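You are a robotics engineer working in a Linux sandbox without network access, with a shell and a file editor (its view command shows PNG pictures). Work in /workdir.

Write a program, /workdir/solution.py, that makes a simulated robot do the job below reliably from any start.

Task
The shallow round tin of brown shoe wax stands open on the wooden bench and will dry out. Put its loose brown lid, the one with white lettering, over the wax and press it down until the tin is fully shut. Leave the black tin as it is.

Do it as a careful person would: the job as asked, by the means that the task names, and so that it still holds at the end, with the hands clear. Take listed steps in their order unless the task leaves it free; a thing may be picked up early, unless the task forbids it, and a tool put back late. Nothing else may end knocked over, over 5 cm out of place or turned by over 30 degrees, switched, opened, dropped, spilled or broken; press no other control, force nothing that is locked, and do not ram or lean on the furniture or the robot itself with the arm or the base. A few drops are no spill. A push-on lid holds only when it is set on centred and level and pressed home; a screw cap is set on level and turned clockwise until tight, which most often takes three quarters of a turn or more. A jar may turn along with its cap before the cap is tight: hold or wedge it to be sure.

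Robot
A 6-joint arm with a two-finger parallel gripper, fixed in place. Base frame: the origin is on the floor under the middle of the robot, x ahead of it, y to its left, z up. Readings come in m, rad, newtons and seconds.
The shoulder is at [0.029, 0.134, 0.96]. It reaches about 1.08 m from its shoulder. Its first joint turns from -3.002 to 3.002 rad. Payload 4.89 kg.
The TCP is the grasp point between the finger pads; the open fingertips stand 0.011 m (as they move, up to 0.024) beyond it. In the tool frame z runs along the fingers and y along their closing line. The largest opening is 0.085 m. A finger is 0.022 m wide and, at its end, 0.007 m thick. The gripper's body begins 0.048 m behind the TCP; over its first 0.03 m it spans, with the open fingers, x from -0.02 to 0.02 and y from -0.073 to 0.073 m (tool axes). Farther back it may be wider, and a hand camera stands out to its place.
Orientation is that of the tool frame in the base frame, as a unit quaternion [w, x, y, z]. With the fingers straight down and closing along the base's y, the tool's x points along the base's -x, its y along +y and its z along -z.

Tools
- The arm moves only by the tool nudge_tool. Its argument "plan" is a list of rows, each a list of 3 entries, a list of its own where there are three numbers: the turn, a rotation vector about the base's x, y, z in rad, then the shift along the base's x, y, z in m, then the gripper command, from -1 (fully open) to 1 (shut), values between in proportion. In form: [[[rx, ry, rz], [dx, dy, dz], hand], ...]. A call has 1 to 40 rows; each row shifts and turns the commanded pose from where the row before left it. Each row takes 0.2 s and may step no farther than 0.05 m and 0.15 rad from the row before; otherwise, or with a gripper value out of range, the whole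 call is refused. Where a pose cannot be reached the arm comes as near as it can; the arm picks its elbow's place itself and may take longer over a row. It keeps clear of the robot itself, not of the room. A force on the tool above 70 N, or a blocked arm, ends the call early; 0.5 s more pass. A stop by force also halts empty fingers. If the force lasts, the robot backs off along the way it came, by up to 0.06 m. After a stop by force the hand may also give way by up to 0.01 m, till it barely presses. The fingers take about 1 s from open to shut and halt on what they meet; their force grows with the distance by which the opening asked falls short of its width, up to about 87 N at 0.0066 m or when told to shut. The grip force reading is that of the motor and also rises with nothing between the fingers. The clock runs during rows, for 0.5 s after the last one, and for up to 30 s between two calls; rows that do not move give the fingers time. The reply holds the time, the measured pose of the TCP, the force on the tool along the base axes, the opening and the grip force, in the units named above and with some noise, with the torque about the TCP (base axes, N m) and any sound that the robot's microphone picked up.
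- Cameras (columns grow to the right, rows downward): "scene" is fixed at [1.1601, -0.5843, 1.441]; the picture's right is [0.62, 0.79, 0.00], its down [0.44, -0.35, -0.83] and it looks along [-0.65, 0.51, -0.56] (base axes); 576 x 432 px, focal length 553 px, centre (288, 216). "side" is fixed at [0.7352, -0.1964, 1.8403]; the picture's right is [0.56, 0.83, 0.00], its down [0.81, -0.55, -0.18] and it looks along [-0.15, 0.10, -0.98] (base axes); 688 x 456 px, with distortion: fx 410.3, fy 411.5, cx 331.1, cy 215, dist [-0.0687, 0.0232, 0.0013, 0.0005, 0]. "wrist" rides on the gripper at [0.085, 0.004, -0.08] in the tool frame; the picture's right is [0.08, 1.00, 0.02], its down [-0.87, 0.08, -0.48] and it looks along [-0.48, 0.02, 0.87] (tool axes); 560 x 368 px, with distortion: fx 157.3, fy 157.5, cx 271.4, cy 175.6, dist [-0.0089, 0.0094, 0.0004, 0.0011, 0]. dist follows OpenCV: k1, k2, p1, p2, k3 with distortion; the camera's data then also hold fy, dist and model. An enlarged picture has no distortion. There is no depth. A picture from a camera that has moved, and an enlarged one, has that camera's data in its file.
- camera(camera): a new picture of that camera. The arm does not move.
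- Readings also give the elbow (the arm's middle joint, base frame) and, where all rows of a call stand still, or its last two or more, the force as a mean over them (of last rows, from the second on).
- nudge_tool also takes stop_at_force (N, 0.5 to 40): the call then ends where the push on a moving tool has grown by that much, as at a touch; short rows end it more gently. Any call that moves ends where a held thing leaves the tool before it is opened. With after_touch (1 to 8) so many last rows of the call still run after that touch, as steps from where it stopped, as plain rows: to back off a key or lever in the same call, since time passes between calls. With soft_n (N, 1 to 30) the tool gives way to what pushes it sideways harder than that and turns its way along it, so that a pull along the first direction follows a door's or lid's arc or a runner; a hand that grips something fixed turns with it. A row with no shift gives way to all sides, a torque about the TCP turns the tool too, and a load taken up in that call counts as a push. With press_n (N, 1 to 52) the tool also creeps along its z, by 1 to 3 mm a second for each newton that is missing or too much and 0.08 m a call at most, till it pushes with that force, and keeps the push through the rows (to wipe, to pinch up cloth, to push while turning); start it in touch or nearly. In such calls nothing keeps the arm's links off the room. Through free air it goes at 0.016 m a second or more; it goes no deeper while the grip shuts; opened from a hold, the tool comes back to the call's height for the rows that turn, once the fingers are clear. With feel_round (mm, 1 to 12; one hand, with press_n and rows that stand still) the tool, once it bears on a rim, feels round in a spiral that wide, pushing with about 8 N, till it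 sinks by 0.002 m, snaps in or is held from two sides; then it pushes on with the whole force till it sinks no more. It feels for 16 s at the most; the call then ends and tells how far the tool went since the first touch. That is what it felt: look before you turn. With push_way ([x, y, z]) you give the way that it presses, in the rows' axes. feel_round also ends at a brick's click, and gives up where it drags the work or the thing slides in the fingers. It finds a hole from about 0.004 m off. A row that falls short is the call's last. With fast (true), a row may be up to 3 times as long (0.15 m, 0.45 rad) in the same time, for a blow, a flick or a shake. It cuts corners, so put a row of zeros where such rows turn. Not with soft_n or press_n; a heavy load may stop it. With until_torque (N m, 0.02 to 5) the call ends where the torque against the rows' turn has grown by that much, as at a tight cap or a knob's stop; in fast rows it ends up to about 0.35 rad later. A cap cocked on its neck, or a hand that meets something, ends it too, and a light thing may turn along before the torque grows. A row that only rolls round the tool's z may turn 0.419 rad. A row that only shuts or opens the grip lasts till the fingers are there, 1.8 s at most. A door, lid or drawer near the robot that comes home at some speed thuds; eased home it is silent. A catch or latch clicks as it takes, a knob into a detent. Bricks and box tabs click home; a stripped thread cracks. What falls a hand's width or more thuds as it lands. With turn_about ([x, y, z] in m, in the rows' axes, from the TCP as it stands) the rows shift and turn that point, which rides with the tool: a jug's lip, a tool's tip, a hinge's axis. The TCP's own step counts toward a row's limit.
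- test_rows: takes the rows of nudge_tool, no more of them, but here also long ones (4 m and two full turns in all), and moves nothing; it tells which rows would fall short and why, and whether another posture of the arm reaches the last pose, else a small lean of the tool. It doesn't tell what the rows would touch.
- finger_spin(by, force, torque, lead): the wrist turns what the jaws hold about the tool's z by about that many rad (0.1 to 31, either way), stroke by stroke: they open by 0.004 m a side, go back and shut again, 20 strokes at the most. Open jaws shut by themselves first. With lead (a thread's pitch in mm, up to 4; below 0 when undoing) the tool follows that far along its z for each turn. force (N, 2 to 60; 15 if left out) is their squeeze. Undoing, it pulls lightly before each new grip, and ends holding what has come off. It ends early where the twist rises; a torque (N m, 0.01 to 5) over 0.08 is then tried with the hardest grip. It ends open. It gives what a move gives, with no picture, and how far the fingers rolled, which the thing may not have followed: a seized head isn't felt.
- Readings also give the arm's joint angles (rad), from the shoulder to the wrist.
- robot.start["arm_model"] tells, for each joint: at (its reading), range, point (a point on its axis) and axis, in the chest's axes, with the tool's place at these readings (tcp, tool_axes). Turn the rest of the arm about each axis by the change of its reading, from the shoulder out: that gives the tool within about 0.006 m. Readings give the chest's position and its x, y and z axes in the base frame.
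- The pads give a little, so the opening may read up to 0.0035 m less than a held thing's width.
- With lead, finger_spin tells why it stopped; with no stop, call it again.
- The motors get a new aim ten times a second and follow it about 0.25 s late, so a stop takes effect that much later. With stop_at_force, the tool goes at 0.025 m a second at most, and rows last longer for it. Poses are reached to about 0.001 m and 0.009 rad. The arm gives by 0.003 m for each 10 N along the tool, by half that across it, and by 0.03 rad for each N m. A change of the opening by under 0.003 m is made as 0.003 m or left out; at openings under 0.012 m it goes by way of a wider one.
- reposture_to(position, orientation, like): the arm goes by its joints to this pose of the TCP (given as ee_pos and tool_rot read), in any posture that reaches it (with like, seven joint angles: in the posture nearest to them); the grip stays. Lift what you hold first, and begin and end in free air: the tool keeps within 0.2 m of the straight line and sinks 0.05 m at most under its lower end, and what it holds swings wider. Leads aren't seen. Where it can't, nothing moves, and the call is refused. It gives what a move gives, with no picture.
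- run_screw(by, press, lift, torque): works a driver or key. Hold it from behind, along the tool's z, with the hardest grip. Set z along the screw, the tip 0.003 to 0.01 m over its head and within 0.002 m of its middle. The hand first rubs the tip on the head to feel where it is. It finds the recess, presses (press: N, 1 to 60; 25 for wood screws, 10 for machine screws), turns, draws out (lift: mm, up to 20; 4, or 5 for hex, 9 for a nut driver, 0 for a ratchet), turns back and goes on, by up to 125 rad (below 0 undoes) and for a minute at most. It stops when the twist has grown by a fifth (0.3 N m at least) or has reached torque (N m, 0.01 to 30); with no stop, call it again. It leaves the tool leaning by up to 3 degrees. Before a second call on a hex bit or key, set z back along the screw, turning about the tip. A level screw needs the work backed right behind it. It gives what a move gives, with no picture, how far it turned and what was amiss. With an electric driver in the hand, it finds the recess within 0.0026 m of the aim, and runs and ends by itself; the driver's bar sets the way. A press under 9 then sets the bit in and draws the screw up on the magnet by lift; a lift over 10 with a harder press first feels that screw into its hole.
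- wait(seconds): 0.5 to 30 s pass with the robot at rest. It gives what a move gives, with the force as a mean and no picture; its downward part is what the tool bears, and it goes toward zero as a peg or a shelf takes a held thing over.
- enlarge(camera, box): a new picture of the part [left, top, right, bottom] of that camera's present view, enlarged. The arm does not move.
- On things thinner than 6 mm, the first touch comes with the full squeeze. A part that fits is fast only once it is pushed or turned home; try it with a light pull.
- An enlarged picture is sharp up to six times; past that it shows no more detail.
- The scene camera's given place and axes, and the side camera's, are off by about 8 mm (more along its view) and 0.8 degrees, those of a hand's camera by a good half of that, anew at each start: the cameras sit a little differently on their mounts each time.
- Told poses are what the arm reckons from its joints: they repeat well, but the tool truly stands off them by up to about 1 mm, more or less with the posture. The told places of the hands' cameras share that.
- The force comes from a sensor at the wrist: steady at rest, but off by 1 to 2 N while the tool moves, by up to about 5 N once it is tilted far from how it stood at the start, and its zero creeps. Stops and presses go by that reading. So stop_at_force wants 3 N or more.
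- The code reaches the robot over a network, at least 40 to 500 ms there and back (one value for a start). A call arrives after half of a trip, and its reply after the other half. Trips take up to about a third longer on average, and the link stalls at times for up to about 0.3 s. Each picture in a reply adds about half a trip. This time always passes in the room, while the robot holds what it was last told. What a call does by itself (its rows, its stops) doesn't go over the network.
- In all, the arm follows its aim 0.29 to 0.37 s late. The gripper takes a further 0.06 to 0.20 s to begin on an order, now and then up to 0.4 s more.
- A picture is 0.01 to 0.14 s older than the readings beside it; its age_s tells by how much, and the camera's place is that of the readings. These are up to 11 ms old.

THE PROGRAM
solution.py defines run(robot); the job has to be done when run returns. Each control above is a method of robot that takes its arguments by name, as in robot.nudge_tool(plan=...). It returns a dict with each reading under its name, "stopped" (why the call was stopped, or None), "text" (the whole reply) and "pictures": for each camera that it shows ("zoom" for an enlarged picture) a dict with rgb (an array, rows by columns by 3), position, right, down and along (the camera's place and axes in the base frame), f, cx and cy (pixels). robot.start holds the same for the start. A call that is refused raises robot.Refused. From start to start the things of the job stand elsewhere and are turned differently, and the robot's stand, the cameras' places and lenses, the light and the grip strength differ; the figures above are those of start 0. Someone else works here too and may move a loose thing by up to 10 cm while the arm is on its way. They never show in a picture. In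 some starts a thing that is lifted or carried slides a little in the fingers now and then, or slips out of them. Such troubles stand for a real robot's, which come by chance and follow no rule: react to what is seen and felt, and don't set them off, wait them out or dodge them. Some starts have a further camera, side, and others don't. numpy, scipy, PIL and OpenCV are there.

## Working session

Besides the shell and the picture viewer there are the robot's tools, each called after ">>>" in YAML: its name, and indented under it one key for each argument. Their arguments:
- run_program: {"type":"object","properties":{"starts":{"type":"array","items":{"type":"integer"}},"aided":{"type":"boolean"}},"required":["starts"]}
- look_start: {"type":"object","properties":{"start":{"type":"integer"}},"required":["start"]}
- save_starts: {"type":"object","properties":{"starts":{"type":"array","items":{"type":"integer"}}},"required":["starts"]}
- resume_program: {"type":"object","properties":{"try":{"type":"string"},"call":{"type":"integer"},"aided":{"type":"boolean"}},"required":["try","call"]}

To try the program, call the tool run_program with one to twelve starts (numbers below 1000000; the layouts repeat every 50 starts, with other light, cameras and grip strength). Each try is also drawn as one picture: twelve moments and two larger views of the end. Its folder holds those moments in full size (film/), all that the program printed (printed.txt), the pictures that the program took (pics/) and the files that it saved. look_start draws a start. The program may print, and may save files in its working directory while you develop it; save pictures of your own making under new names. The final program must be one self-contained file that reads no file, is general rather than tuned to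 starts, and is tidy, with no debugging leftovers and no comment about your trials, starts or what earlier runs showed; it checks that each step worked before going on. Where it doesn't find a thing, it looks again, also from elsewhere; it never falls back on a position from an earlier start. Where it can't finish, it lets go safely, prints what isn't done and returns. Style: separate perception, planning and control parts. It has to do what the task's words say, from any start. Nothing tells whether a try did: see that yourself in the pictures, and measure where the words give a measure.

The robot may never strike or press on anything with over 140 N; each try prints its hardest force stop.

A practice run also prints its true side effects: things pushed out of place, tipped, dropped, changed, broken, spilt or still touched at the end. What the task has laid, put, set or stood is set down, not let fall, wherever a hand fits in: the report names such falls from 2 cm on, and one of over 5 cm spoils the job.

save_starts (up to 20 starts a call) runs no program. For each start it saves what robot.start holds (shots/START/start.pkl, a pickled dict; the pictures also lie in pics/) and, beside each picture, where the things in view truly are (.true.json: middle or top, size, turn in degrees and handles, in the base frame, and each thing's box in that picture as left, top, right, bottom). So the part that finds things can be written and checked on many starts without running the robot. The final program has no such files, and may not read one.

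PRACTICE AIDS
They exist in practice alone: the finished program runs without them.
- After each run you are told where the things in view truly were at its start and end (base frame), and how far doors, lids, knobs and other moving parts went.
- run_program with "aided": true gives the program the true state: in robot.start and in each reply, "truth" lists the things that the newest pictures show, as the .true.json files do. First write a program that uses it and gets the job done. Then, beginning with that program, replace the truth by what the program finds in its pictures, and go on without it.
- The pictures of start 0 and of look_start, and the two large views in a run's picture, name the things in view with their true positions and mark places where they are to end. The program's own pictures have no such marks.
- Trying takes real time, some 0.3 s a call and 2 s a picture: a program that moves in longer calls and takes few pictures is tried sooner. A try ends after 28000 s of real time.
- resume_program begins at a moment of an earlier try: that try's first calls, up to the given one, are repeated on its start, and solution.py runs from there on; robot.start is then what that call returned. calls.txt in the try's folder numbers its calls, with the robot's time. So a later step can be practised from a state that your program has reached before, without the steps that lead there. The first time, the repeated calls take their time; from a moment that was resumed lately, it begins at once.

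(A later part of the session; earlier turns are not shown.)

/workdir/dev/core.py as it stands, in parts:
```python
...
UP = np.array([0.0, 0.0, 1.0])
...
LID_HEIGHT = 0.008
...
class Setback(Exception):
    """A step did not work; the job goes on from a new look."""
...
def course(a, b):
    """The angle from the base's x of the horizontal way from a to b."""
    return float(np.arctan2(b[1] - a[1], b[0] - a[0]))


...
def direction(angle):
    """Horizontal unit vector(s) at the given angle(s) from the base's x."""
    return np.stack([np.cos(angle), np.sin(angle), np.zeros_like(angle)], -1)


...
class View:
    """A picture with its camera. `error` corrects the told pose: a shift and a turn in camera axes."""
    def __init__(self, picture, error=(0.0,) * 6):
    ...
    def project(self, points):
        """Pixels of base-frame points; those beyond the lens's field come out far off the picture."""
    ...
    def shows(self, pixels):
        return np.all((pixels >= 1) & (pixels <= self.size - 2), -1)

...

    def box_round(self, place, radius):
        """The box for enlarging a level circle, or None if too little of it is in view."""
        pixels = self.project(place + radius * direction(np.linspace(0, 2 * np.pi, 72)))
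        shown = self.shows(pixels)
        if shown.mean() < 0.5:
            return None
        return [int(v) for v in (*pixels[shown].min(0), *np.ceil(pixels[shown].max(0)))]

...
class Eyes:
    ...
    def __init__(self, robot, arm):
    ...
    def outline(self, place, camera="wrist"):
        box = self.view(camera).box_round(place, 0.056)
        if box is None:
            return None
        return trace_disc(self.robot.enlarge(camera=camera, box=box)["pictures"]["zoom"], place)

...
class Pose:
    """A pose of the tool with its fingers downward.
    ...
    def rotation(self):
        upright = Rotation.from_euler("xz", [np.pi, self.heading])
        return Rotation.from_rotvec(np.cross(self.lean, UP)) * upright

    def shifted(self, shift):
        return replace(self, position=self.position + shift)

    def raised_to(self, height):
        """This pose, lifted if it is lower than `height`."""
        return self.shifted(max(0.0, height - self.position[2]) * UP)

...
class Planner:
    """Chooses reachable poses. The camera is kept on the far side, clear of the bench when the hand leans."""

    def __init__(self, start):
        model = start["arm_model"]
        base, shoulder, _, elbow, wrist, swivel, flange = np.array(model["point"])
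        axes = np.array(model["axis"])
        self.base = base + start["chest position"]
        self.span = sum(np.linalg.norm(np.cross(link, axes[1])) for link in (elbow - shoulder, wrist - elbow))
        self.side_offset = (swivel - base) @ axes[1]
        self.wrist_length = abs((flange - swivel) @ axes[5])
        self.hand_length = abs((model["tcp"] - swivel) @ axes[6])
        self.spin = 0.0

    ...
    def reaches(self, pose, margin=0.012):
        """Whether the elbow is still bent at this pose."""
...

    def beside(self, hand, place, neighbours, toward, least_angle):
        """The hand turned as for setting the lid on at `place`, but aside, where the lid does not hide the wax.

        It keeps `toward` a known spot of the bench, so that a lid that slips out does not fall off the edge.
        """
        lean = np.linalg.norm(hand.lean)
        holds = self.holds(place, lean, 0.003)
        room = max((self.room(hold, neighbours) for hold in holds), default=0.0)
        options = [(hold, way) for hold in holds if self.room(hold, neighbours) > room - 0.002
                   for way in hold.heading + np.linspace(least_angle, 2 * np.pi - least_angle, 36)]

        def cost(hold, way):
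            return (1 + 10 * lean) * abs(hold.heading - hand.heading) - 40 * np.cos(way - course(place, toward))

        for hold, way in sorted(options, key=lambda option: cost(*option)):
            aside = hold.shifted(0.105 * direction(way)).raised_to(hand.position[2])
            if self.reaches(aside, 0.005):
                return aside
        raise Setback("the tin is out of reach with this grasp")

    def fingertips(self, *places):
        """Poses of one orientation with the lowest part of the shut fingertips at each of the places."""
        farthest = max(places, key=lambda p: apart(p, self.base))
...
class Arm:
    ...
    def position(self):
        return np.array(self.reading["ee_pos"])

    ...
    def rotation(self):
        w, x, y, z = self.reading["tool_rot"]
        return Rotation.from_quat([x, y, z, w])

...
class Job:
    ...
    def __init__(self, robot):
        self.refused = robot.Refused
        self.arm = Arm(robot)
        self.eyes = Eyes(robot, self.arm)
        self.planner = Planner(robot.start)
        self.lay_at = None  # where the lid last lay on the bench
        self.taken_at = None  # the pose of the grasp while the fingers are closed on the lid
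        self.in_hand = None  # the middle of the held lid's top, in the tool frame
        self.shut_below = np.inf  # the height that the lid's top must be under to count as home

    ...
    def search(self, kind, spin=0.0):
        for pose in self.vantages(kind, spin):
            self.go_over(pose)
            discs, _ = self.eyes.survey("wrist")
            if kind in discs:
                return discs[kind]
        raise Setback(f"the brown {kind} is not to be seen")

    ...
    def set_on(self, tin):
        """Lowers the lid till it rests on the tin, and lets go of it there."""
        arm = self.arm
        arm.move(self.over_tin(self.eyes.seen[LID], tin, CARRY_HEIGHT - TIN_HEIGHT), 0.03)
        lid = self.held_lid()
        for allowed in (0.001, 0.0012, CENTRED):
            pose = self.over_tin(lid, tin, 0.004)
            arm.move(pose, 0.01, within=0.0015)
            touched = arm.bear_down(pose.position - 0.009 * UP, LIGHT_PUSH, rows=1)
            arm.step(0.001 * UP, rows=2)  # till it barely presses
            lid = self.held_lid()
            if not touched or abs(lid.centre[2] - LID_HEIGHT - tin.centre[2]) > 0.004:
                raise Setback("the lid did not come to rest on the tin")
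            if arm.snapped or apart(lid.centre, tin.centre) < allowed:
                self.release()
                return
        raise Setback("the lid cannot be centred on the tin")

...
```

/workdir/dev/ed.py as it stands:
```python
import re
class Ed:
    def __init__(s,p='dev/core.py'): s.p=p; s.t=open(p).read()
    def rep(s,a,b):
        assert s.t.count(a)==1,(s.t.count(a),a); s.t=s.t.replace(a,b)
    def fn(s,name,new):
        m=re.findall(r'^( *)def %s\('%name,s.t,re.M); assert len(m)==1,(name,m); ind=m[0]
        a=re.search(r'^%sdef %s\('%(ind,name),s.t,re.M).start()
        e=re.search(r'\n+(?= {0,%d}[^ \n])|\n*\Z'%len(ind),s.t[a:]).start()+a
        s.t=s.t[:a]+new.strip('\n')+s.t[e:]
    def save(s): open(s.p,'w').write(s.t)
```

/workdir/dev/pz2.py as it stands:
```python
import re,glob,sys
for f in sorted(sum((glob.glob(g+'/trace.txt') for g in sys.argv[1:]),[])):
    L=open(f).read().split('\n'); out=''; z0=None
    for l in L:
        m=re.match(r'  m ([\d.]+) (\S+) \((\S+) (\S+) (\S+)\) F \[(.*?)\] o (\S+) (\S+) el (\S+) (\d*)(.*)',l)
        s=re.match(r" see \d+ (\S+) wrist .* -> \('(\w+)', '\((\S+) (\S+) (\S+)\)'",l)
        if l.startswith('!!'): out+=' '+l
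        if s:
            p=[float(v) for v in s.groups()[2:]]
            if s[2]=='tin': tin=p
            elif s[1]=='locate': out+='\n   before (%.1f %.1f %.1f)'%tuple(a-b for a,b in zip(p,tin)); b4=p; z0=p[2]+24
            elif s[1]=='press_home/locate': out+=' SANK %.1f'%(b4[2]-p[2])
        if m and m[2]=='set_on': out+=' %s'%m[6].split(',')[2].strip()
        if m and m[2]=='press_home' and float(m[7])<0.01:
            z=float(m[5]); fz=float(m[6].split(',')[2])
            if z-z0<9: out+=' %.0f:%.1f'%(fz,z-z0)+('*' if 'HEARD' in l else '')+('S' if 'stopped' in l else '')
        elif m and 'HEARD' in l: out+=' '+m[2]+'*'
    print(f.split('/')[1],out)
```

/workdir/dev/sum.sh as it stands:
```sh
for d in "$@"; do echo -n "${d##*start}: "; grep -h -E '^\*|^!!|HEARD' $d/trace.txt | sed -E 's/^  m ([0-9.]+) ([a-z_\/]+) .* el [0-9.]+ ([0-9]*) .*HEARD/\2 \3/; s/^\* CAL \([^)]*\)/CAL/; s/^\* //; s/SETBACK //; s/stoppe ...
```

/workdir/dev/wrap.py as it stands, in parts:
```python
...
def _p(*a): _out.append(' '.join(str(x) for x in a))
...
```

View /workdir/dev/m322.png

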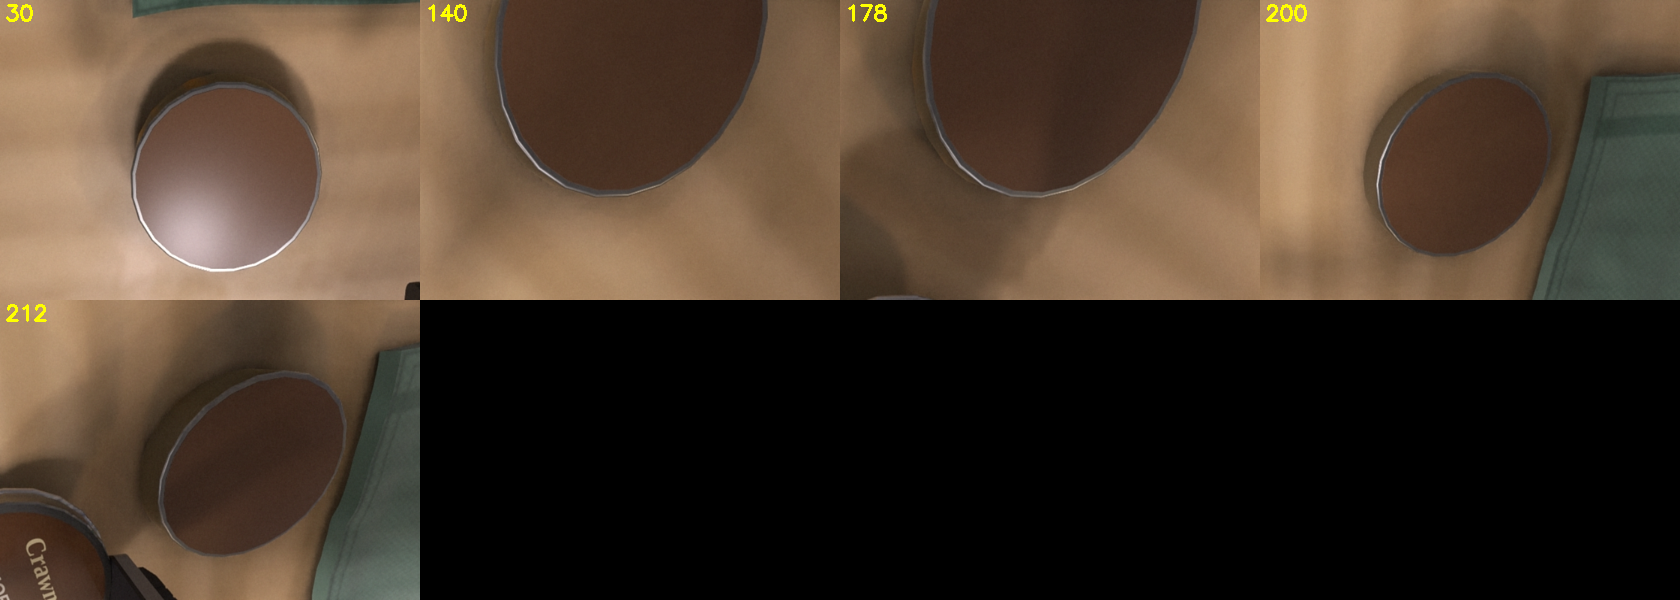

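```bash
cd /workdir && cat > dev/fov.py <<'E'
import json,glob,sys,numpy as np,cv2,re
sys.path.insert(0,'dev')
from core import *
seen={}
for f in sorted(glob.glob('runs/*/pics/000_wrist.json')+glob.glob('shots/*/pics/000_wrist.json')):
    s=re.search(r'(?:start|shots/)(\d+)',f)[1]
    if s in seen: continue
    p=json.load(open(f)); p={k:(np.array(v) if isinstance(v,list) else v) for k,v in p.items()}; p['rgb']=cv2.imread(f[:-4]+'png')
    if abs(p['position'][2]-1.2)>0.1: continue
    seen[s]=p
print(len(seen))
rows=[]
R0=Rotation.from_quat([0,1,0,0])
for s,p in seen.items():
    q=dict(p); 
    ax={k:R0.inv().apply(p[k]) for k in ('right','down','along')}
    line=''
    for way in np.linspace(1.2,2*np.pi-1.2,39):
        pose=Pose(0.105*direction(way)+0.029*UP,0.0,np.zeros(3))
        q.update({k:pose.rotation.apply(v) for k,v in ax.items()}); q['position']=pose.position+pose.rotation.apply([0.085,0,-0.08])
        v=View(q); sh=v.shows(v.project(0.038*direction(np.linspace(0,6.28,72)))).mean()
        line+='#' if sh==1 else str(int(sh*10))
    rows.append((line.count('#'),s,p['rgb'].shape[:2],round(p['f']),np.round(ax['along'],2),line))
rows.sort(key=lambda r:r[0])
for r in rows[:25]+rows[25::8]: print(*r)
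E
python3 dev/fov.py
```

```text
147
7 322 (368, 560) 278 [-0.4  -0.01  0.92] ###87777787765554444455567687777789####
11 302 (368, 560) 278 [-0.38 -0.06  0.92] 7997766666676666555555556678###########
12 28 (368, 560) 280 [-0.38  0.04  0.93] ###########87665555555566667666666789#7
13 215 (368, 560) 252 [-0.5  -0.05  0.87] ##87776666555554444444455678###########
15 248 (368, 560) 254 [-0.49 -0.02  0.87] ########999876555444444556678999#######
17 308 (368, 560) 237 [-0.46  0.05  0.88] ############8766555555556678988889#####
23 205 (368, 560) 246 [-0.48  0.04  0.88] ############7765555445555678###########
23 209 (368, 560) 219 [-0.49  0.02  0.87] ############8766555555556678###########
23 210 (368, 560) 179 [-0.5  -0.02  0.86] ###########8766655555566678############
23 311 (368, 560) 204 [-0.5   0.02  0.86] ############8766555555556678###########
24 32 (368, 560) 219 [-0.49  0.05  0.87] ############876555555555677############
24 33 (368, 560) 224 [-0.44  0.01  0.9 ] ############877665555566779############
24 47 (368, 560) 183 [-0.5  -0.07  0.86] ###########876655555556678#############
24 49 (368, 560) 178 [-0.5   0.    0.87] #############876655555666779###########
24 332 (368, 560) 248 [-0.39  0.02  0.92] ############876655555566679############
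25 10 (368, 560) 214 [-0.42  0.06  0.91] #############97766665566778############
25 8 (368, 560) 200 [-0.46  0.03  0.89] #############87665555666779############
25 30 (368, 560) 185 [-0.5   0.05  0.86] #############97766665566678############
25 39 (368, 560) 167 [-0.49 -0.06  0.87] ############98766666666779#############
25 44 (368, 560) 167 [-0.48  0.01  0.88] #############97766666666678############
25 214 (368, 560) 179 [-0.47 -0.02  0.88] ############87666655666778#############
25 224 (368, 560) 177 [-0.48  0.02  0.88] ############97766666666778#############
25 234 (368, 560) 215 [-0.42 -0.04  0.91] ############87766555566678#############
25 245 (368, 560) 180 [-0.49 -0.04  0.87] #############87766666666779############
25 300 (368, 560) 197 [-0.47 -0.04  0.88] ############87666555566678#############
25 316 (368, 560) 178 [-0.5   0.05  0.87] ############87766555556678#############
26 46 (368, 560) 219 [-0.39  0.01  0.92] #############8766666666789#############
26 331 (368, 560) 182 [-0.49  0.02  0.87] #############8776666666778#############
27 42 (368, 560) 170 [-0.5   0.01  0.87] ##############877666666778#############
27 325 (368, 560) 178 [-0.47 -0.06  0.88] ##############877666667789#############
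28 238 (368, 560) 176 [-0.47  0.    0.89] ##############87776667788##############
29 65 (368, 560) 192 [-0.39 -0.05  0.92] ##############9877777778###############
30 11 (368, 560) 151 [-0.48  0.07  0.88] ################877777788##############
30 208 (368, 560) 146 [-0.45 -0.02  0.89] ###############987777789###############
31 232 (368, 560) 169 [-0.41  0.06  0.91] ################88777788###############
32 31 (368, 560) 159 [-0.42 -0.02  0.91] ###############9888888#################
34 7 (368, 560) 158 [-0.41  0.    0.91] #################88889#################
35 38 (368, 560) 160 [-0.41 -0.05  0.91] #################9889##################
37 35 (368, 560) 167 [-0.36 -0.01  0.93] ##################99###################
39 51 (368, 560) 144 [-0.38 -0.04  0.92] #######################################
39 310 (368, 560) 146 [-0.39 -0.01  0.92] #######################################
```

```bash
cd /workdir && python3 - <<'E'
import sys; sys.path.insert(0,'dev')
from ed import Ed
e=Ed()
e.fn('view','''
    def wrist_view(self, tool):
        """The hand camera's geometry for a position and rotation of the tool, without a new picture."""
        pose = {k: tool.rotation.apply(axis) for k, axis in self.mount_axes.items()}
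        pose["position"] = tool.position + tool.rotation.apply(self.mount_place)
        return View({**self.pictures["wrist"], **pose}, self.error)
''')
e.rep('''        box = self.view(camera).box_round(place, 0.056)
''','''        view = self.wrist_view(self.arm) if camera == "wrist" else View(self.pictures[camera])
        box = view.box_round(place, 0.056)
''')
e.fn('box_round','''
    def circle(self, place, radius):
        """Pixels round a level circle."""
        return self.project(place + radius * direction(np.linspace(0, 2 * np.pi, 72)))

    def box_round(self, place, radius):
        """The box for enlarging a level circle, or None if too little of it is in view."""
        pixels = self.circle(place, radius)
        shown = self.shows(pixels)
        if shown.mean() < 0.5:
            return None
        return [int(v) for v in (*pixels[shown].min(0), *np.ceil(pixels[shown].max(0)))]
''')
e.fn('beside','''
    def beside(self, hand, place, neighbours, toward, least_angle):
        """The hand turned as for setting the lid on at `place`, but aside, where its camera sees all the wax.

        It keeps `toward` a known spot of the bench, so that a lid that slips out does not fall off the edge.
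        """
        lean = np.linalg.norm(hand.lean)
        holds = [hold.raised_to(hand.position[2]) for hold in self.holds(place, lean, 0.003)]
        room = max((self.room(hold, neighbours) for hold in holds), default=0.0)
        options = []
        for hold in [hold for hold in holds if self.room(hold, neighbours) > room - 0.002]:
            view = self.wrist_view(hold)
            turn = (1 + 10 * lean) * abs(hold.heading - hand.heading)
            for way in hold.heading + np.linspace(least_angle, 2 * np.pi - least_angle, 36):
                shift = 0.105 * direction(way)
                shown = view.shows(view.circle(place - shift, 0.042)).mean()
                options.append((turn - 20 * shown - 40 * np.cos(way - course(place, toward)), hold.shifted(shift)))
        for _, pose in sorted(options, key=lambda option: option[0]):
            if self.reaches(pose, 0.005):
                return pose
        raise Setback("the tin is out of reach with this grasp")
''')
e.rep('''    def __init__(self, start):
        model = start["arm_model"]
''','''    def __init__(self, start, wrist_view):
        self.wrist_view = wrist_view
        model = start["arm_model"]
''')
e.rep('Planner(robot.start)','Planner(robot.start, self.eyes.wrist_view)')
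e.rep('abs(lid.centre[2] - LID_HEIGHT - tin.centre[2]) > 0.004:','abs(lid.centre[2] - LID_HEIGHT - tin.centre[2]) > 0.0055:')
e.save()
E
grep -n "\.view(" dev/core.py dev/wrap.py dev/x_*.py; awk 'length>120' dev/core.py
cat >> dev/wrap.py <<'E'
_bs = Planner.beside
def _beside(self, hand, place, n, toward, la):
    import time; t = time.process_time()
    p = _bs(self, hand, place, n, toward, la); v = self.wrist_view(p)
    _p('* BESIDE shown %.2f off %.2f turn %.2f t %.2f' % (v.shows(v.circle(place, 0.038)).mean(), (course(place, p.position) - course(place, toward) + np.pi) % (2 * np.pi) - np.pi, p.heading - hand.heading, time.process_time() - t)); return p
Planner.beside = _beside
E
cat dev/core.py dev/wrap.py > solution.py
```

```text
(no output)
```

>>> run_program:
  starts: [322,302,28,215,248,308,317,333,311,205]
  aided: true

```text
start 322: the program ran to its end; ended at 111 s after 68 calls; force stops 0; side effects: none; picture: runs/054_start322/film.png
truly, at the start (base frame, m): shoe wax tin middle [0.751, 0.439, 0.888], turned 44.0 degrees; wax tin lid middle [0.654, 0.336, 0.884], turned -45.0 degrees; wax tin lid middle [0.446, 0.614, 0.9], turned -46.0 degrees; shoe wax tin middle [0.446, 0.614, 0.888], turned -46.0 degrees
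truly, at the end (base frame, m): shoe wax tin middle [0.751, 0.438, 0.888], turned 44.0 degrees; wax tin lid middle [0.751, 0.438, 0.9], turned -129.0 degrees; flannel middle [0.918, 0.485, 0.883], its own corners [[0.775, 0.5, 0.883], [0.898, 0.346, 0.883], [1.054, 0.469, 0.884], [0.93, 0.623, 0.883]], 100% lying open; checked napkin middle [0.716, 0.752, 0.88], its own corners [[0.532, 0.745, 0.88], [0.724, 0.569, 0.881], [0.9, 0.76, 0.88], [0.709, 0.936, 0.88]], 100% lying open; wax tin lid middle [0.446, 0.614, 0.9], turned -46.0 degrees; shoe wax tin middle [0.446, 0.614, 0.888], turned -46.0 degrees; sponge middle [1.081, 0.55, 0.896]; scrubbing brush middle [1.052, 0.237, 0.9], turned -58.0 degrees; soap cube middle [1.142, 0.292, 0.913], turned 35.0 degrees
The brown tin is shut.

start 302: the program ran to its end; ended at 80 s after 63 calls; force stops 0; side effects: none; picture: runs/054_start302/film.png
truly, at the start (base frame, m): shoe wax tin middle [0.898, -0.099, 0.894], turned 171.0 degrees; wax tin lid middle [0.796, -0.204, 0.89], turned -93.0 degrees; wax tin lid middle [0.826, 0.125, 0.906], turned -88.0 degrees
truly, at the end (base frame, m): shoe wax tin middle [0.897, -0.099, 0.894], turned 171.0 degrees; wax tin lid middle [0.897, -0.099, 0.906], turned -85.0 degrees; wax tin lid middle [0.826, 0.125, 0.906], turned -88.0 degrees; shoe wax tin middle [0.826, 0.125, 0.894], turned -88.0 degrees; tea towel middle [1.089, 0.034, 0.887], its own corners [[0.958, 0.22, 0.892], [0.972, -0.134, 0.89], [1.202, -0.143, 0.89], [1.189, 0.212, 0.887]], 100% lying open; checked napkin middle [1.132, -0.331, 0.886], its own corners [[0.991, -0.212, 0.886], [1.013, -0.471, 0.887], [1.272, -0.449, 0.886], [1.25, -0.19, 0.886]], 100% lying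 open; powder scoop middle [0.969, 0.316, 0.898], turned -115.0 degrees
The brown tin is shut.

start 28: the program ran to its end; ended at 83 s after 67 calls; force stops 0; side effects: none; picture: runs/054_start28/film.png
truly, at the start (base frame, m): shoe wax tin middle [0.85, -0.56, 0.879], turned -38.0 degrees; wax tin lid middle [0.712, -0.589, 0.875], turned -102.0 degrees; wax tin lid middle [0.8, -0.27, 0.891], turned -95.0 degrees; shoe wax tin middle [0.8, -0.27, 0.879], turned -95.0 degrees
truly, at the end (base frame, m): shoe wax tin middle [0.85, -0.56, 0.879], turned -38.0 degrees; wax tin lid middle [0.85, -0.56, 0.891], turned -95.0 degrees; wax tin lid middle [0.8, -0.27, 0.891], turned -95.0 degrees; shoe wax tin middle [0.8, -0.27, 0.879], turned -95.0 degrees; checked napkin middle [1.076, -0.438, 0.871], its own corners [[0.951, -0.303, 0.871], [0.941, -0.563, 0.871], [1.201, -0.572, 0.871], [1.211, -0.313, 0.871]], 100% lying open; flannel middle [1.004, -0.765, 0.874], its own corners [[0.922, -0.647, 0.874], [0.886, -0.84, 0.874], [1.08, -0.878, 0.875], [1.117, -0.685, 0.874]], 100% lying open; dosing cup middle [1.165, -0.686, 0.902], turned -147.0 degrees
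The brown tin is shut.

start 215: the program ran to its end; ended at 81 s after 69 calls; force stops 0; side effects: none; picture: runs/054_start215/film.png
truly, at the start (base frame, m): shoe wax tin middle [1.0, -0.187, 0.893], turned 69.0 degrees; wax tin lid middle [0.957, -0.01, 0.905], turned -84.0 degrees; shoe wax tin middle [0.957, -0.01, 0.893], turned -84.0 degrees
truly, at the end (base frame, m): shoe wax tin middle [1.0, -0.187, 0.893], turned 69.0 degrees; wax tin lid middle [1.0, -0.187, 0.905], turned -91.0 degrees; wax tin lid middle [0.957, -0.01, 0.905], turned -84.0 degrees; shoe wax tin middle [0.957, -0.01, 0.893], turned -84.0 degrees; checked napkin middle [1.231, -0.251, 0.885], its own corners [[1.081, -0.144, 0.885], [1.124, -0.401, 0.885], [1.38, -0.358, 0.885], [1.338, -0.102, 0.885]], 100% lying open; tea towel middle [1.16, 0.11, 0.886], its own corners [[1.014, 0.284, 0.891], [1.057, -0.067, 0.889], [1.286, -0.058, 0.889], [1.245, 0.294, 0.886]], 100% lying open; clothes peg jaw middle [1.327, 0.03, 0.896], turned to -0.0 degrees (shut 0.0, open 19.0); clothes peg middle [1.336, 0.034, 0.896], turned -83.0 degrees
truly, parts that move: clothes peg jaw turns from 0 (shut) to 19 (open) degrees: -0 at the start, -0 to -0 on the way, -0 at the end; clothes peg jaw turns from 0 (shut) to 19 (open) degrees: -0 at the start, -0 to -0 on the way, -0 at the end; clothes peg jaw turns from 0 (shut) to 19 (open) degrees: -0 at the start, -0 to -0 on the way, -0 at the end; clothes peg jaw turns from 0 (shut) to 19 (open) degrees: -0 at the start, -0 to -0 on the way, -0 at the end; clothes peg jaw turns from 0 (shut) to 19 (open) degrees: -0 at the start, -0 to -0 on the way, -0 at the end
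The brown tin is shut.

start 248: the program ran to its end; ended at 101 s after 85 calls; force stops 0; side effects: none; picture: runs/054_start248/film.png
truly, at the start (base frame, m): shoe wax tin middle [0.709, -0.513, 0.88], turned -60.0 degrees
truly, at the end (base frame, m): shoe wax tin middle [0.709, -0.514, 0.88], turned -60.0 degrees; wax tin lid middle [0.709, -0.514, 0.892], turned -97.0 degrees; wax tin lid middle [0.801, -0.338, 0.892], turned -96.0 degrees; shoe wax tin middle [0.801, -0.338, 0.88], turned -96.0 degrees; checked napkin middle [1.073, -0.509, 0.872], its own corners [[0.952, -0.371, 0.872], [0.936, -0.63, 0.873], [1.195, -0.646, 0.872], [1.211, -0.387, 0.872]], 100% lying open
The brown tin is shut.

start 308: the program ran to its end; ended at 84 s after 70 calls; force stops 0; side effects: none; picture: runs/054_start308/film.png
truly, at the start (base frame, m): shoe wax tin middle [0.843, 0.088, 0.897], turned -38.0 degrees; wax tin lid middle [0.858, -0.127, 0.893], turned -77.0 degrees; wax tin lid middle [0.893, 0.194, 0.909], turned -87.0 degrees; shoe wax tin middle [0.893, 0.194, 0.897], turned -87.0 degrees
truly, at the end (base frame, m): shoe wax tin middle [0.843, 0.087, 0.897], turned -38.0 degrees; wax tin lid middle [0.843, 0.087, 0.909], turned -62.0 degrees; wax tin lid middle [0.893, 0.194, 0.909], turned -87.0 degrees; shoe wax tin middle [0.893, 0.194, 0.897], turned -87.0 degrees; tea towel middle [1.157, 0.125, 0.89], its own corners [[1.023, 0.308, 0.894], [1.044, -0.045, 0.892], [1.273, -0.05, 0.892], [1.254, 0.304, 0.89]], 100% lying open; powder scoop middle [1.006, 0.401, 0.9], turned -121.0 degrees; washing powder tub middle [1.137, 0.399, 0.939], turned -94.0 degrees
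The brown tin is shut.

start 317: the program ran to its end; ended at 78 s after 64 calls; force stops 0; side effects: none; picture: runs/054_start317/film.png
truly, at the start (base frame, m): shoe wax tin middle [0.864, -0.281, 0.878], turned -97.0 degrees; wax tin lid middle [0.844, -0.1, 0.891], turned -95.0 degrees; shoe wax tin middle [0.844, -0.1, 0.878], turned -95.0 degrees; wax tin lid middle [0.75, -0.424, 0.874], turned -109.0 degrees
truly, at the end (base frame, m): shoe wax tin middle [0.864, -0.28, 0.878], turned -97.0 degrees; wax tin lid middle [0.864, -0.28, 0.891], turned -96.0 degrees; wax tin lid middle [0.844, -0.1, 0.891], turned -95.0 degrees; shoe wax tin middle [0.844, -0.1, 0.878], turned -95.0 degrees; checked napkin middle [1.101, -0.463, 0.871], its own corners [[0.977, -0.328, 0.871], [0.965, -0.588, 0.871], [1.225, -0.599, 0.871], [1.236, -0.339, 0.871]], 100% lying open; tea towel middle [1.106, -0.096, 0.871], its own corners [[0.999, 0.105, 0.876], [0.968, -0.247, 0.874], [1.195, -0.286, 0.874], [1.227, 0.067, 0.871]], 100% lying open; clothes peg middle [1.263, -0.206, 0.882], turned -95.0 degrees; clothes peg middle [1.278, -0.208, 0.882], turned 86.0 degrees
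truly, parts that move: clothes peg jaw turns from 0 (shut) to 19 (open) degrees: -0 at the start, -0 to -0 on the way, -0 at the end; clothes peg jaw turns from 0 (shut) to 19 (open) degrees: -0 at the start, -0 to -0 on the way, -0 at the end; clothes peg jaw turns from 0 (shut) to 19 (open) degrees: -0 at the start, -0 to -0 on the way, -0 at the end
The brown tin is shut.

start 333: the program ran to its end; ended at 77 s after 67 calls; force stops 0; side effects: none; picture: runs/054_start333/film.png
truly, at the start (base frame, m): shoe wax tin middle [1.037, -0.32, 0.885], turned 108.0 degrees
truly, at the end (base frame, m): shoe wax tin middle [1.037, -0.32, 0.885], turned 108.0 degrees; wax tin lid middle [1.037, -0.32, 0.897], turned -71.0 degrees; wax tin lid middle [0.92, -0.129, 0.897], turned -86.0 degrees; shoe wax tin middle [0.92, -0.129, 0.885], turned -86.0 degrees; checked napkin middle [1.221, -0.279, 0.877], its own corners [[1.076, -0.165, 0.877], [1.107, -0.423, 0.877], [1.365, -0.393, 0.877], [1.335, -0.135, 0.877]], 100% lying open; flannel middle [1.199, -0.614, 0.88], its own corners [[1.1, -0.509, 0.88], [1.094, -0.706, 0.88], [1.292, -0.714, 0.881], [1.299, -0.517, 0.88]], 100% lying open; tea towel middle [1.167, 0.085, 0.878], its own corners [[1.03, 0.266, 0.883], [1.056, -0.087, 0.881], [1.285, -0.089, 0.881], [1.261, 0.265, 0.878]], 100% lying open
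The brown tin is shut.

start 311: the program ran to its end; ended at 103 s after 72 calls; force stops 0; side effects: none; picture: runs/054_start311/film.png
truly, at the start (base frame, m): shoe wax tin middle [0.997, -0.097, 0.884], turned -88.0 degrees
truly, at the end (base frame, m): shoe wax tin middle [0.998, -0.096, 0.884], turned -88.0 degrees; wax tin lid middle [0.998, -0.096, 0.896], turned -77.0 degrees; wax tin lid middle [0.92, 0.059, 0.896], turned -93.0 degrees; shoe wax tin middle [0.92, 0.059, 0.884], turned -93.0 degrees; tea towel middle [1.175, -0.036, 0.877], its own corners [[1.061, 0.16, 0.882], [1.044, -0.193, 0.88], [1.272, -0.222, 0.88], [1.29, 0.132, 0.877]], 100% lying open; powder scoop middle [1.053, 0.238, 0.888], turned -51.0 degrees; clothes peg jaw middle [1.327, -0.142, 0.887], turned to -0.0 degrees (shut 0.0, open 19.0); clothes peg jaw middle [1.331, -0.063, 0.887], turned to -0.0 degrees (shut 0.0, open 19.0); clothes peg middle [1.336, -0.14, 0.887], turned -92.0 degrees; clothes peg middle [1.341, -0.061, 0.887], turned -92.0 degrees; checked napkin middle [1.185, -0.403, 0.876], its own corners [[1.056, -0.273, 0.876], [1.055, -0.533, 0.877], [1.315, -0.534, 0.876], [1.316, -0.274, 0.876]], 100% lying open; clothes peg middle [1.352, -0.141, 0.887], turned 89.0 degrees; clothes peg middle [1.336, 0.018, 0.887], turned 87.0 degrees; clothes peg jaw middle [1.356, -0.064, 0.887], turned to -0.0 degrees (shut 0.0, open 19.0); clothes peg jaw middle [1.361, -0.139, 0.887], turned to -0.0 degrees (shut 0.0, open 19.0); clothes peg jaw middle [1.345, 0.02, 0.887], turned to -0.0 degrees (shut 0.0, open 19.0)
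truly, parts that move: clothes peg jaw turns from 0 (shut) to 19 (open) degrees: -0 at the start, -0 to -0 on the way, -0 at the end; clothes peg jaw turns from 0 (shut) to 19 (open) degrees: -0 at the start, -0 to -0 on the way, -0 at the end; clothes peg jaw turns from 0 (shut) to 19 (open) degrees: -0 at the start, -0 to -0 on the way, -0 at the end; clothes peg jaw turns from 0 (shut) to 19 (open) degrees: -0 at the start, -0 to -0 on the way, -0 at the end; clothes peg jaw turns from 0 (shut) to 19 (open) degrees: -0 at the start, -0 to -0 on the way, -0 at the end
The brown tin is shut.

start 205: the program ran to its end; ended at 85 s after 62 calls; force stops 0; side effects: none; picture: runs/054_start205/film.png
truly, at the start (base frame, m): shoe wax tin middle [0.839, -0.271, 0.886], turned 9.0 degrees; wax tin lid middle [0.8, -0.452, 0.882], turned -94.0 degrees; wax tin lid middle [0.839, -0.132, 0.898], turned -86.0 degrees; shoe wax tin middle [0.839, -0.132, 0.886], turned -86.0 degrees
truly, at the end (base frame, m): shoe wax tin middle [0.839, -0.271, 0.886], turned 9.0 degrees; wax tin lid middle [0.839, -0.271, 0.898], turned -82.0 degrees; wax tin lid middle [0.839, -0.132, 0.898], turned -86.0 degrees; shoe wax tin middle [0.839, -0.132, 0.886], turned -86.0 degrees; checked napkin middle [1.138, -0.259, 0.878], its own corners [[0.993, -0.145, 0.878], [1.024, -0.403, 0.878], [1.282, -0.373, 0.878], [1.252, -0.115, 0.878]], 100% lying open; flannel middle [1.117, -0.593, 0.881], its own corners [[1.018, -0.489, 0.881], [1.011, -0.686, 0.881], [1.209, -0.694, 0.882], [1.216, -0.497, 0.88]], 100% lying open
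The brown tin is shut.
```

```bash
cd /workdir && bash dev/sum.sh runs/054* | cut -c1-500; python3 dev/pz2.py 'runs/054*' | cut -c1-260; grep -h "see.*carry_to_tin wrist" runs/054*/trace.txt | cut -c1-140
```

```text
205: CAL r 34.97 misfit 0.16;GRASP lean 0.0;BESIDE shown 1.00 off 0.01 turn 0.21 t 0.10;press_home  snap;
215: CAL r 34.89 misfit 0.09;GRASP lean 20.0;BESIDE shown 1.00 off 0.06 turn 0.21 t 0.02;press_home  snap;
248: CAL r 34.98 misfit 0.14;GRASP lean 7.5 spin -0.00;BESIDE shown 1.00 off -0.07 turn 0.53 t 0.10;!! carry_to_tin a move was cut short ( 7: the held thing left the tool; the commanded pose i;GRASP lean 2.5 spin 1.12;BESIDE shown 1.00 off 0.10 turn -0.47 t 0.08;press_home  snap;
28: CAL r 34.86 misfit 0.14;GRASP lean 20.0 spin -0.00;BESIDE shown 1.00 off -0.02 turn 0.12 t 0.01;press_home  snap;
302: CAL r 34.88 misfit 0.16;GRASP lean 0.0;BESIDE shown 1.00 off 0.24 turn 0.15 t 0.10;press_home  snap;
308: CAL r 34.89 misfit 0.08;GRASP lean 0.0;BESIDE shown 1.00 off 0.26 turn 0.27 t 0.09;press_home  snap;
311: CAL r 34.83 misfit 0.15;GRASP lean 15.0;BESIDE shown 1.00 off 0.03 turn 0.25 t 0.02;press_home  snap;
317: CAL r 34.92 misfit 0.19;GRASP lean 0.0;BESIDE shown 1.00 off 0.01 turn 0.22 t 0.09;press_home  snap;
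322: CAL r 34.74 misfit 0.18;GRASP lean 0.0 spin -0.00;BESIDE shown 1.00 off 0.02 turn 4.81 t 0.09;press_home  snap;
333: CAL r 35.00 misfit 0.11;GRASP lean 37.5;BESIDE shown 1.00 off 0.02 turn 0.17 t 0.01;press_home  snap;
054_start205  0.1 0.1 -0.1 0.4 1.4 2.9 4.5 1.1
   before (0.4 -0.2 9.9) 0:7.5 0:4.7 0:2.0 3:-0.3 8:-0.5 12:-1.5* 17:-1.5 22:-1.5 6:-1.4 0:7.8 SANK 1.2
054_start215  -1.0 -0.3 -0.3 -0.3 1.0 3.4 1.0
   before (-0.4 -0.5 10.2) 0:7.1 -1:4.3 1:1.7 5:1.6 9:1.5 13:1.5 18:1.4 22:1.4 26:1.3 31:1.2 35:1.2 39:0.9 44:0.9 46:-0.2* 2:0.1 SANK 1.4
054_start248  !! SETBACK carry_to_tin a move was cut short (stopped in row 7: the held thing left the tool; the commanded pose i -0.6 -0.1 0.1 0.3 2.4 4.9 1.4
   before (-0.4 -1.1 9.7) 1:7.8 0:4.7 0:2.2 1:-0.7 5:-0.8 10:-0.8 15:-1.9* 20:-1.9 25:-1.9 4:-1.8 -0:8.4 SANK 1.2
054_start28  0.0 0.7 0.6 0.1 2.0 4.3 1.4
   before (-0.5 -0.3 9.9) -0:7.1 0:4.1 1:1.9 4:1.7 9:1.6 13:0.6* 17:0.5 22:0.5 6:0.6 SANK 0.9
054_start302  0.5 0.8 0.6 1.0 2.9 5.3 1.6
   before (-0.8 0.1 10.1) 1:8.0 1:5.2 1:2.0 2:0.1 8:0.0 13:-0.1 16:-0.2 20:-1.2* 25:-1.2 6:-1.1 0:8.5 SANK 1.2
054_start308  0.0 0.3 0.1 0.1 1.4 2.7 4.7 2.9
   before (0.0 -0.8 10.0) 0:8.2 1:4.9 1:1.8 1:-1.1 6:-1.2 11:-1.3 17:-1.3 22:-1.4 28:-1.6 31:-2.5* 4:-2.3 -0:7.9 SANK 1.6
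054_start311  -0.8 -0.5 -0.3 -0.3 0.7 3.4 0.4
   before (1.1 -0.1 10.0) -0:6.6 0:3.4 2:2.0 6:1.9 11:1.9 14:1.8 20:1.7 23:1.7 27:1.6 32:1.6 36:1.5 41:1.5 44:0.5* 5:0.9 SANK 1.1
054_start317  0.4 0.3 0.7 1.6 3.1 5.0 1.7
   before (-0.5 -0.1 10.2) 1:8.1 1:4.9 0:1.9 3:0.1 7:0.1 12:0.0 18:-0.1 21:-1.0* 6:-0.8 -1:8.3 SANK 1.2
054_start322  -0.2 -0.2 0.1 1.6 2.6 4.3 1.6
   before (0.4 -1.0 9.7) 0:8.0 -0:5.6 0:2.5 2:0.5 8:0.3 12:-0.7* 17:-0.8 22:-0.8 6:-0.7 -0:8.5 SANK 1.5
054_start333  -1.7 -1.6 -1.7 -1.4 0.8 2.1 -0.6
   before (-0.3 -0.4 10.1) -2:6.3 -1:3.3 1:1.2 5:1.1 9:1.0 13:0.9 16:0.8 20:-0.3* 4:0.0 SANK 1.5
 see 32 carry_to_tin wrist (839.6 -271.3 894.4) -> ('tin', '(839.3 -271.3 893.4)', 0.0, 'tool', '(5.4 -104.2 28.8)')
 see 33 carry_to_tin wrist (1000.4 -186.3 901.6) -> ('tin', '(1000.1 -186.4 900.7)', 0.0, 'tool', '(22.0 -98.7 41.3)')
 see 55 carry_to_tin wrist (708.6 -513.4 889.9) -> ('tin', '(708.8 -512.7 889.1)', 0.0, 'tool', '(-1.4 -105.3 28.0)')
 see 37 carry_to_tin wrist (849.1 -561.1 887.5) -> ('tin', '(849.5 -560.8 886.9)', 0.0, 'tool', '(70.2 -58.6 58.2)')
 see 33 carry_to_tin wrist (897.7 -98.6 902.4) -> ('tin', '(897.9 -98.5 901.0)', 0.0, 'tool', '(61.5 -85.2 28.6)')
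 see 38 carry_to_tin wrist (842.5 87.2 904.8) -> ('tin', '(842.4 87.9 904.2)', 0.0, 'tool', '(-2.5 -104.9 28.2)')
 see 37 carry_to_tin wrist (996.5 -95.9 891.8) -> ('tin', '(996.5 -95.6 890.5)', 0.0, 'tool', '(55.5 -80.4 47.3)')
 see 35 carry_to_tin wrist (865.2 -280.5 886.1) -> ('tin', '(864.9 -280.3 884.1)', 0.0, 'tool', '(51.8 -90.7 28.4)')
 see 38 carry_to_tin wrist (750.8 438.4 896.5) -> ('tin', '(750.5 439.4 895.3)', 0.0, 'tool', '(-3.0 -105.5 29.6)')
 see 37 carry_to_tin wrist (1037.7 -319.5 893.7) -> ('tin', '(1037.6 -319.0 892.9)', 0.0, 'tool', '(35.9 -79.6 67.8)')
```

```bash
cd /workdir && cp dev/core.py dev/final_v9.py && cat dev/x_late.py && ls runs | grep ^036 | tr '\n' ' ' && cat dev/core.py dev/wrap.py dev/x_late.py > solution.py
```

```text
ROUNDS=24
_so=Job.set_on; _offs=[(0.075,0.0),(0.060,0.3),(0.048,-0.3),(0.033,0.0),(0.02,0.3)]
def _set_on(self,tin):
    if _offs:
        d,a=_offs.pop(0); _p('* TEST stale',d)
        tin.centre=tin.centre+d*direction(course(tin.centre,self.eyes.seen[LID].centre)+a)
    return _so(self,tin)
Job.set_on=_set_on
_lk=Job.look
def _look(self):
    l,t=_lk(self); _p('* LOOK',_mm(l.centre-t.centre),'tilt %.2f'%l.tilt,'tin',_mm(t.centre)); return l,t
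Job.look=_look
036_start23 036_start33 036_start35 036_start36 036_start45 036_start48 
```

>>> run_program:
  starts: [322,28,248,19,26]
  aided: true

```text
start 322: the program ran to its end; ended at 549 s after 327 calls; force stops 0; side effects: none; picture: runs/055_start322/film.png
truly, at the start (base frame, m): shoe wax tin middle [0.751, 0.439, 0.888], turned 44.0 degrees; wax tin lid middle [0.654, 0.336, 0.884], turned -45.0 degrees; wax tin lid middle [0.446, 0.614, 0.9], turned -46.0 degrees; shoe wax tin middle [0.446, 0.614, 0.888], turned -46.0 degrees
truly, at the end (base frame, m): shoe wax tin middle [0.752, 0.44, 0.888], turned 44.0 degrees; wax tin lid middle [0.752, 0.44, 0.9], turned 42.0 degrees; flannel middle [0.918, 0.485, 0.883], its own corners [[0.775, 0.5, 0.883], [0.898, 0.346, 0.883], [1.054, 0.469, 0.884], [0.93, 0.623, 0.883]], 100% lying open; checked napkin middle [0.716, 0.752, 0.88], its own corners [[0.532, 0.745, 0.88], [0.724, 0.569, 0.881], [0.9, 0.76, 0.88], [0.709, 0.936, 0.88]], 100% lying open; wax tin lid middle [0.446, 0.614, 0.9], turned -46.0 degrees; shoe wax tin middle [0.446, 0.614, 0.888], turned -46.0 degrees; sponge middle [1.081, 0.55, 0.896]; scrubbing brush middle [1.052, 0.237, 0.9], turned -58.0 degrees; soap cube middle [1.142, 0.292, 0.913], turned 35.0 degrees
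The brown tin is shut.

start 28: the program ran to its end; ended at 426 s after 333 calls; force stops 0; side effects: none; picture: runs/055_start28/film.png
truly, at the start (base frame, m): shoe wax tin middle [0.85, -0.56, 0.879], turned -38.0 degrees; wax tin lid middle [0.712, -0.589, 0.875], turned -102.0 degrees; wax tin lid middle [0.8, -0.27, 0.891], turned -95.0 degrees; shoe wax tin middle [0.8, -0.27, 0.879], turned -95.0 degrees
truly, at the end (base frame, m): shoe wax tin middle [0.85, -0.561, 0.879], turned -38.0 degrees; wax tin lid middle [0.85, -0.561, 0.891], turned -136.0 degrees; flannel middle [1.004, -0.765, 0.874], its own corners [[0.922, -0.647, 0.874], [0.886, -0.84, 0.874], [1.08, -0.878, 0.875], [1.117, -0.685, 0.874]], 100% lying open; wax tin lid middle [0.8, -0.27, 0.891], turned -95.0 degrees; checked napkin middle [1.076, -0.438, 0.871], its own corners [[0.951, -0.303, 0.871], [0.941, -0.563, 0.871], [1.201, -0.572, 0.871], [1.211, -0.313, 0.871]], 100% lying open; shoe wax tin middle [0.8, -0.27, 0.879], turned -95.0 degrees; dosing cup middle [1.165, -0.686, 0.902], turned -147.0 degrees
The brown tin is shut.

start 248: the program ran to its end; ended at 506 s after 427 calls; force stops 0; side effects: none; picture: runs/055_start248/film.png
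truly, at the start (base frame, m): shoe wax tin middle [0.709, -0.513, 0.88], turned -60.0 degrees
truly, at the end (base frame, m): shoe wax tin middle [0.708, -0.51, 0.88], turned -60.0 degrees; wax tin lid middle [0.71, -0.512, 0.892], turned -99.0 degrees; wax tin lid middle [0.801, -0.338, 0.892], turned -96.0 degrees; shoe wax tin middle [0.801, -0.338, 0.88], turned -96.0 degrees; checked napkin middle [1.073, -0.509, 0.872], its own corners [[0.952, -0.371, 0.872], [0.936, -0.63, 0.873], [1.195, -0.646, 0.872], [1.211, -0.387, 0.872]], 100% lying open
The brown tin is shut.

start 19: the program ran to its end; ended at 396 s after 317 calls; force stops 0; side effects: none; picture: runs/055_start19/film.png
truly, at the start (base frame, m): shoe wax tin middle [0.759, -0.214, 0.887], turned -56.0 degrees; wax tin lid middle [0.774, -0.431, 0.883], turned -104.0 degrees; wax tin lid middle [0.835, -0.105, 0.899], turned -90.0 degrees; shoe wax tin middle [0.835, -0.105, 0.887], turned -90.0 degrees
truly, at the end (base frame, m): shoe wax tin middle [0.757, -0.214, 0.887], turned -56.0 degrees; wax tin lid middle [0.757, -0.214, 0.899], turned -88.0 degrees; wax tin lid middle [0.835, -0.105, 0.899], turned -90.0 degrees; shoe wax tin middle [0.835, -0.105, 0.887], turned -90.0 degrees; checked napkin middle [1.125, -0.326, 0.879], its own corners [[0.988, -0.202, 0.879], [1.002, -0.462, 0.88], [1.262, -0.449, 0.879], [1.248, -0.189, 0.879]], 100% lying open; tea towel middle [1.095, 0.041, 0.88], its own corners [[0.97, 0.231, 0.885], [0.972, -0.123, 0.883], [1.202, -0.14, 0.883], [1.2, 0.215, 0.88]], 100% lying open
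The brown tin is shut.

start 26: the program ran to its end; ended at 338 s after 288 calls; force stops 0; side effects: none; picture: runs/055_start26/film.png
truly, at the start (base frame, m): shoe wax tin middle [0.771, -0.027, 0.894], turned -94.0 degrees; wax tin lid middle [0.775, -0.277, 0.89], turned -79.0 degrees
truly, at the end (base frame, m): shoe wax tin middle [0.772, -0.027, 0.894], turned -94.0 degrees; wax tin lid middle [0.772, -0.027, 0.906], turned -41.0 degrees; wax tin lid middle [0.847, 0.076, 0.906], turned -92.0 degrees; shoe wax tin middle [0.847, 0.076, 0.894], turned -92.0 degrees; tea towel middle [1.104, -0.031, 0.887], its own corners [[0.985, 0.163, 0.892], [0.976, -0.19, 0.89], [1.204, -0.215, 0.889], [1.215, 0.14, 0.887]], 100% lying open
The brown tin is shut.
```

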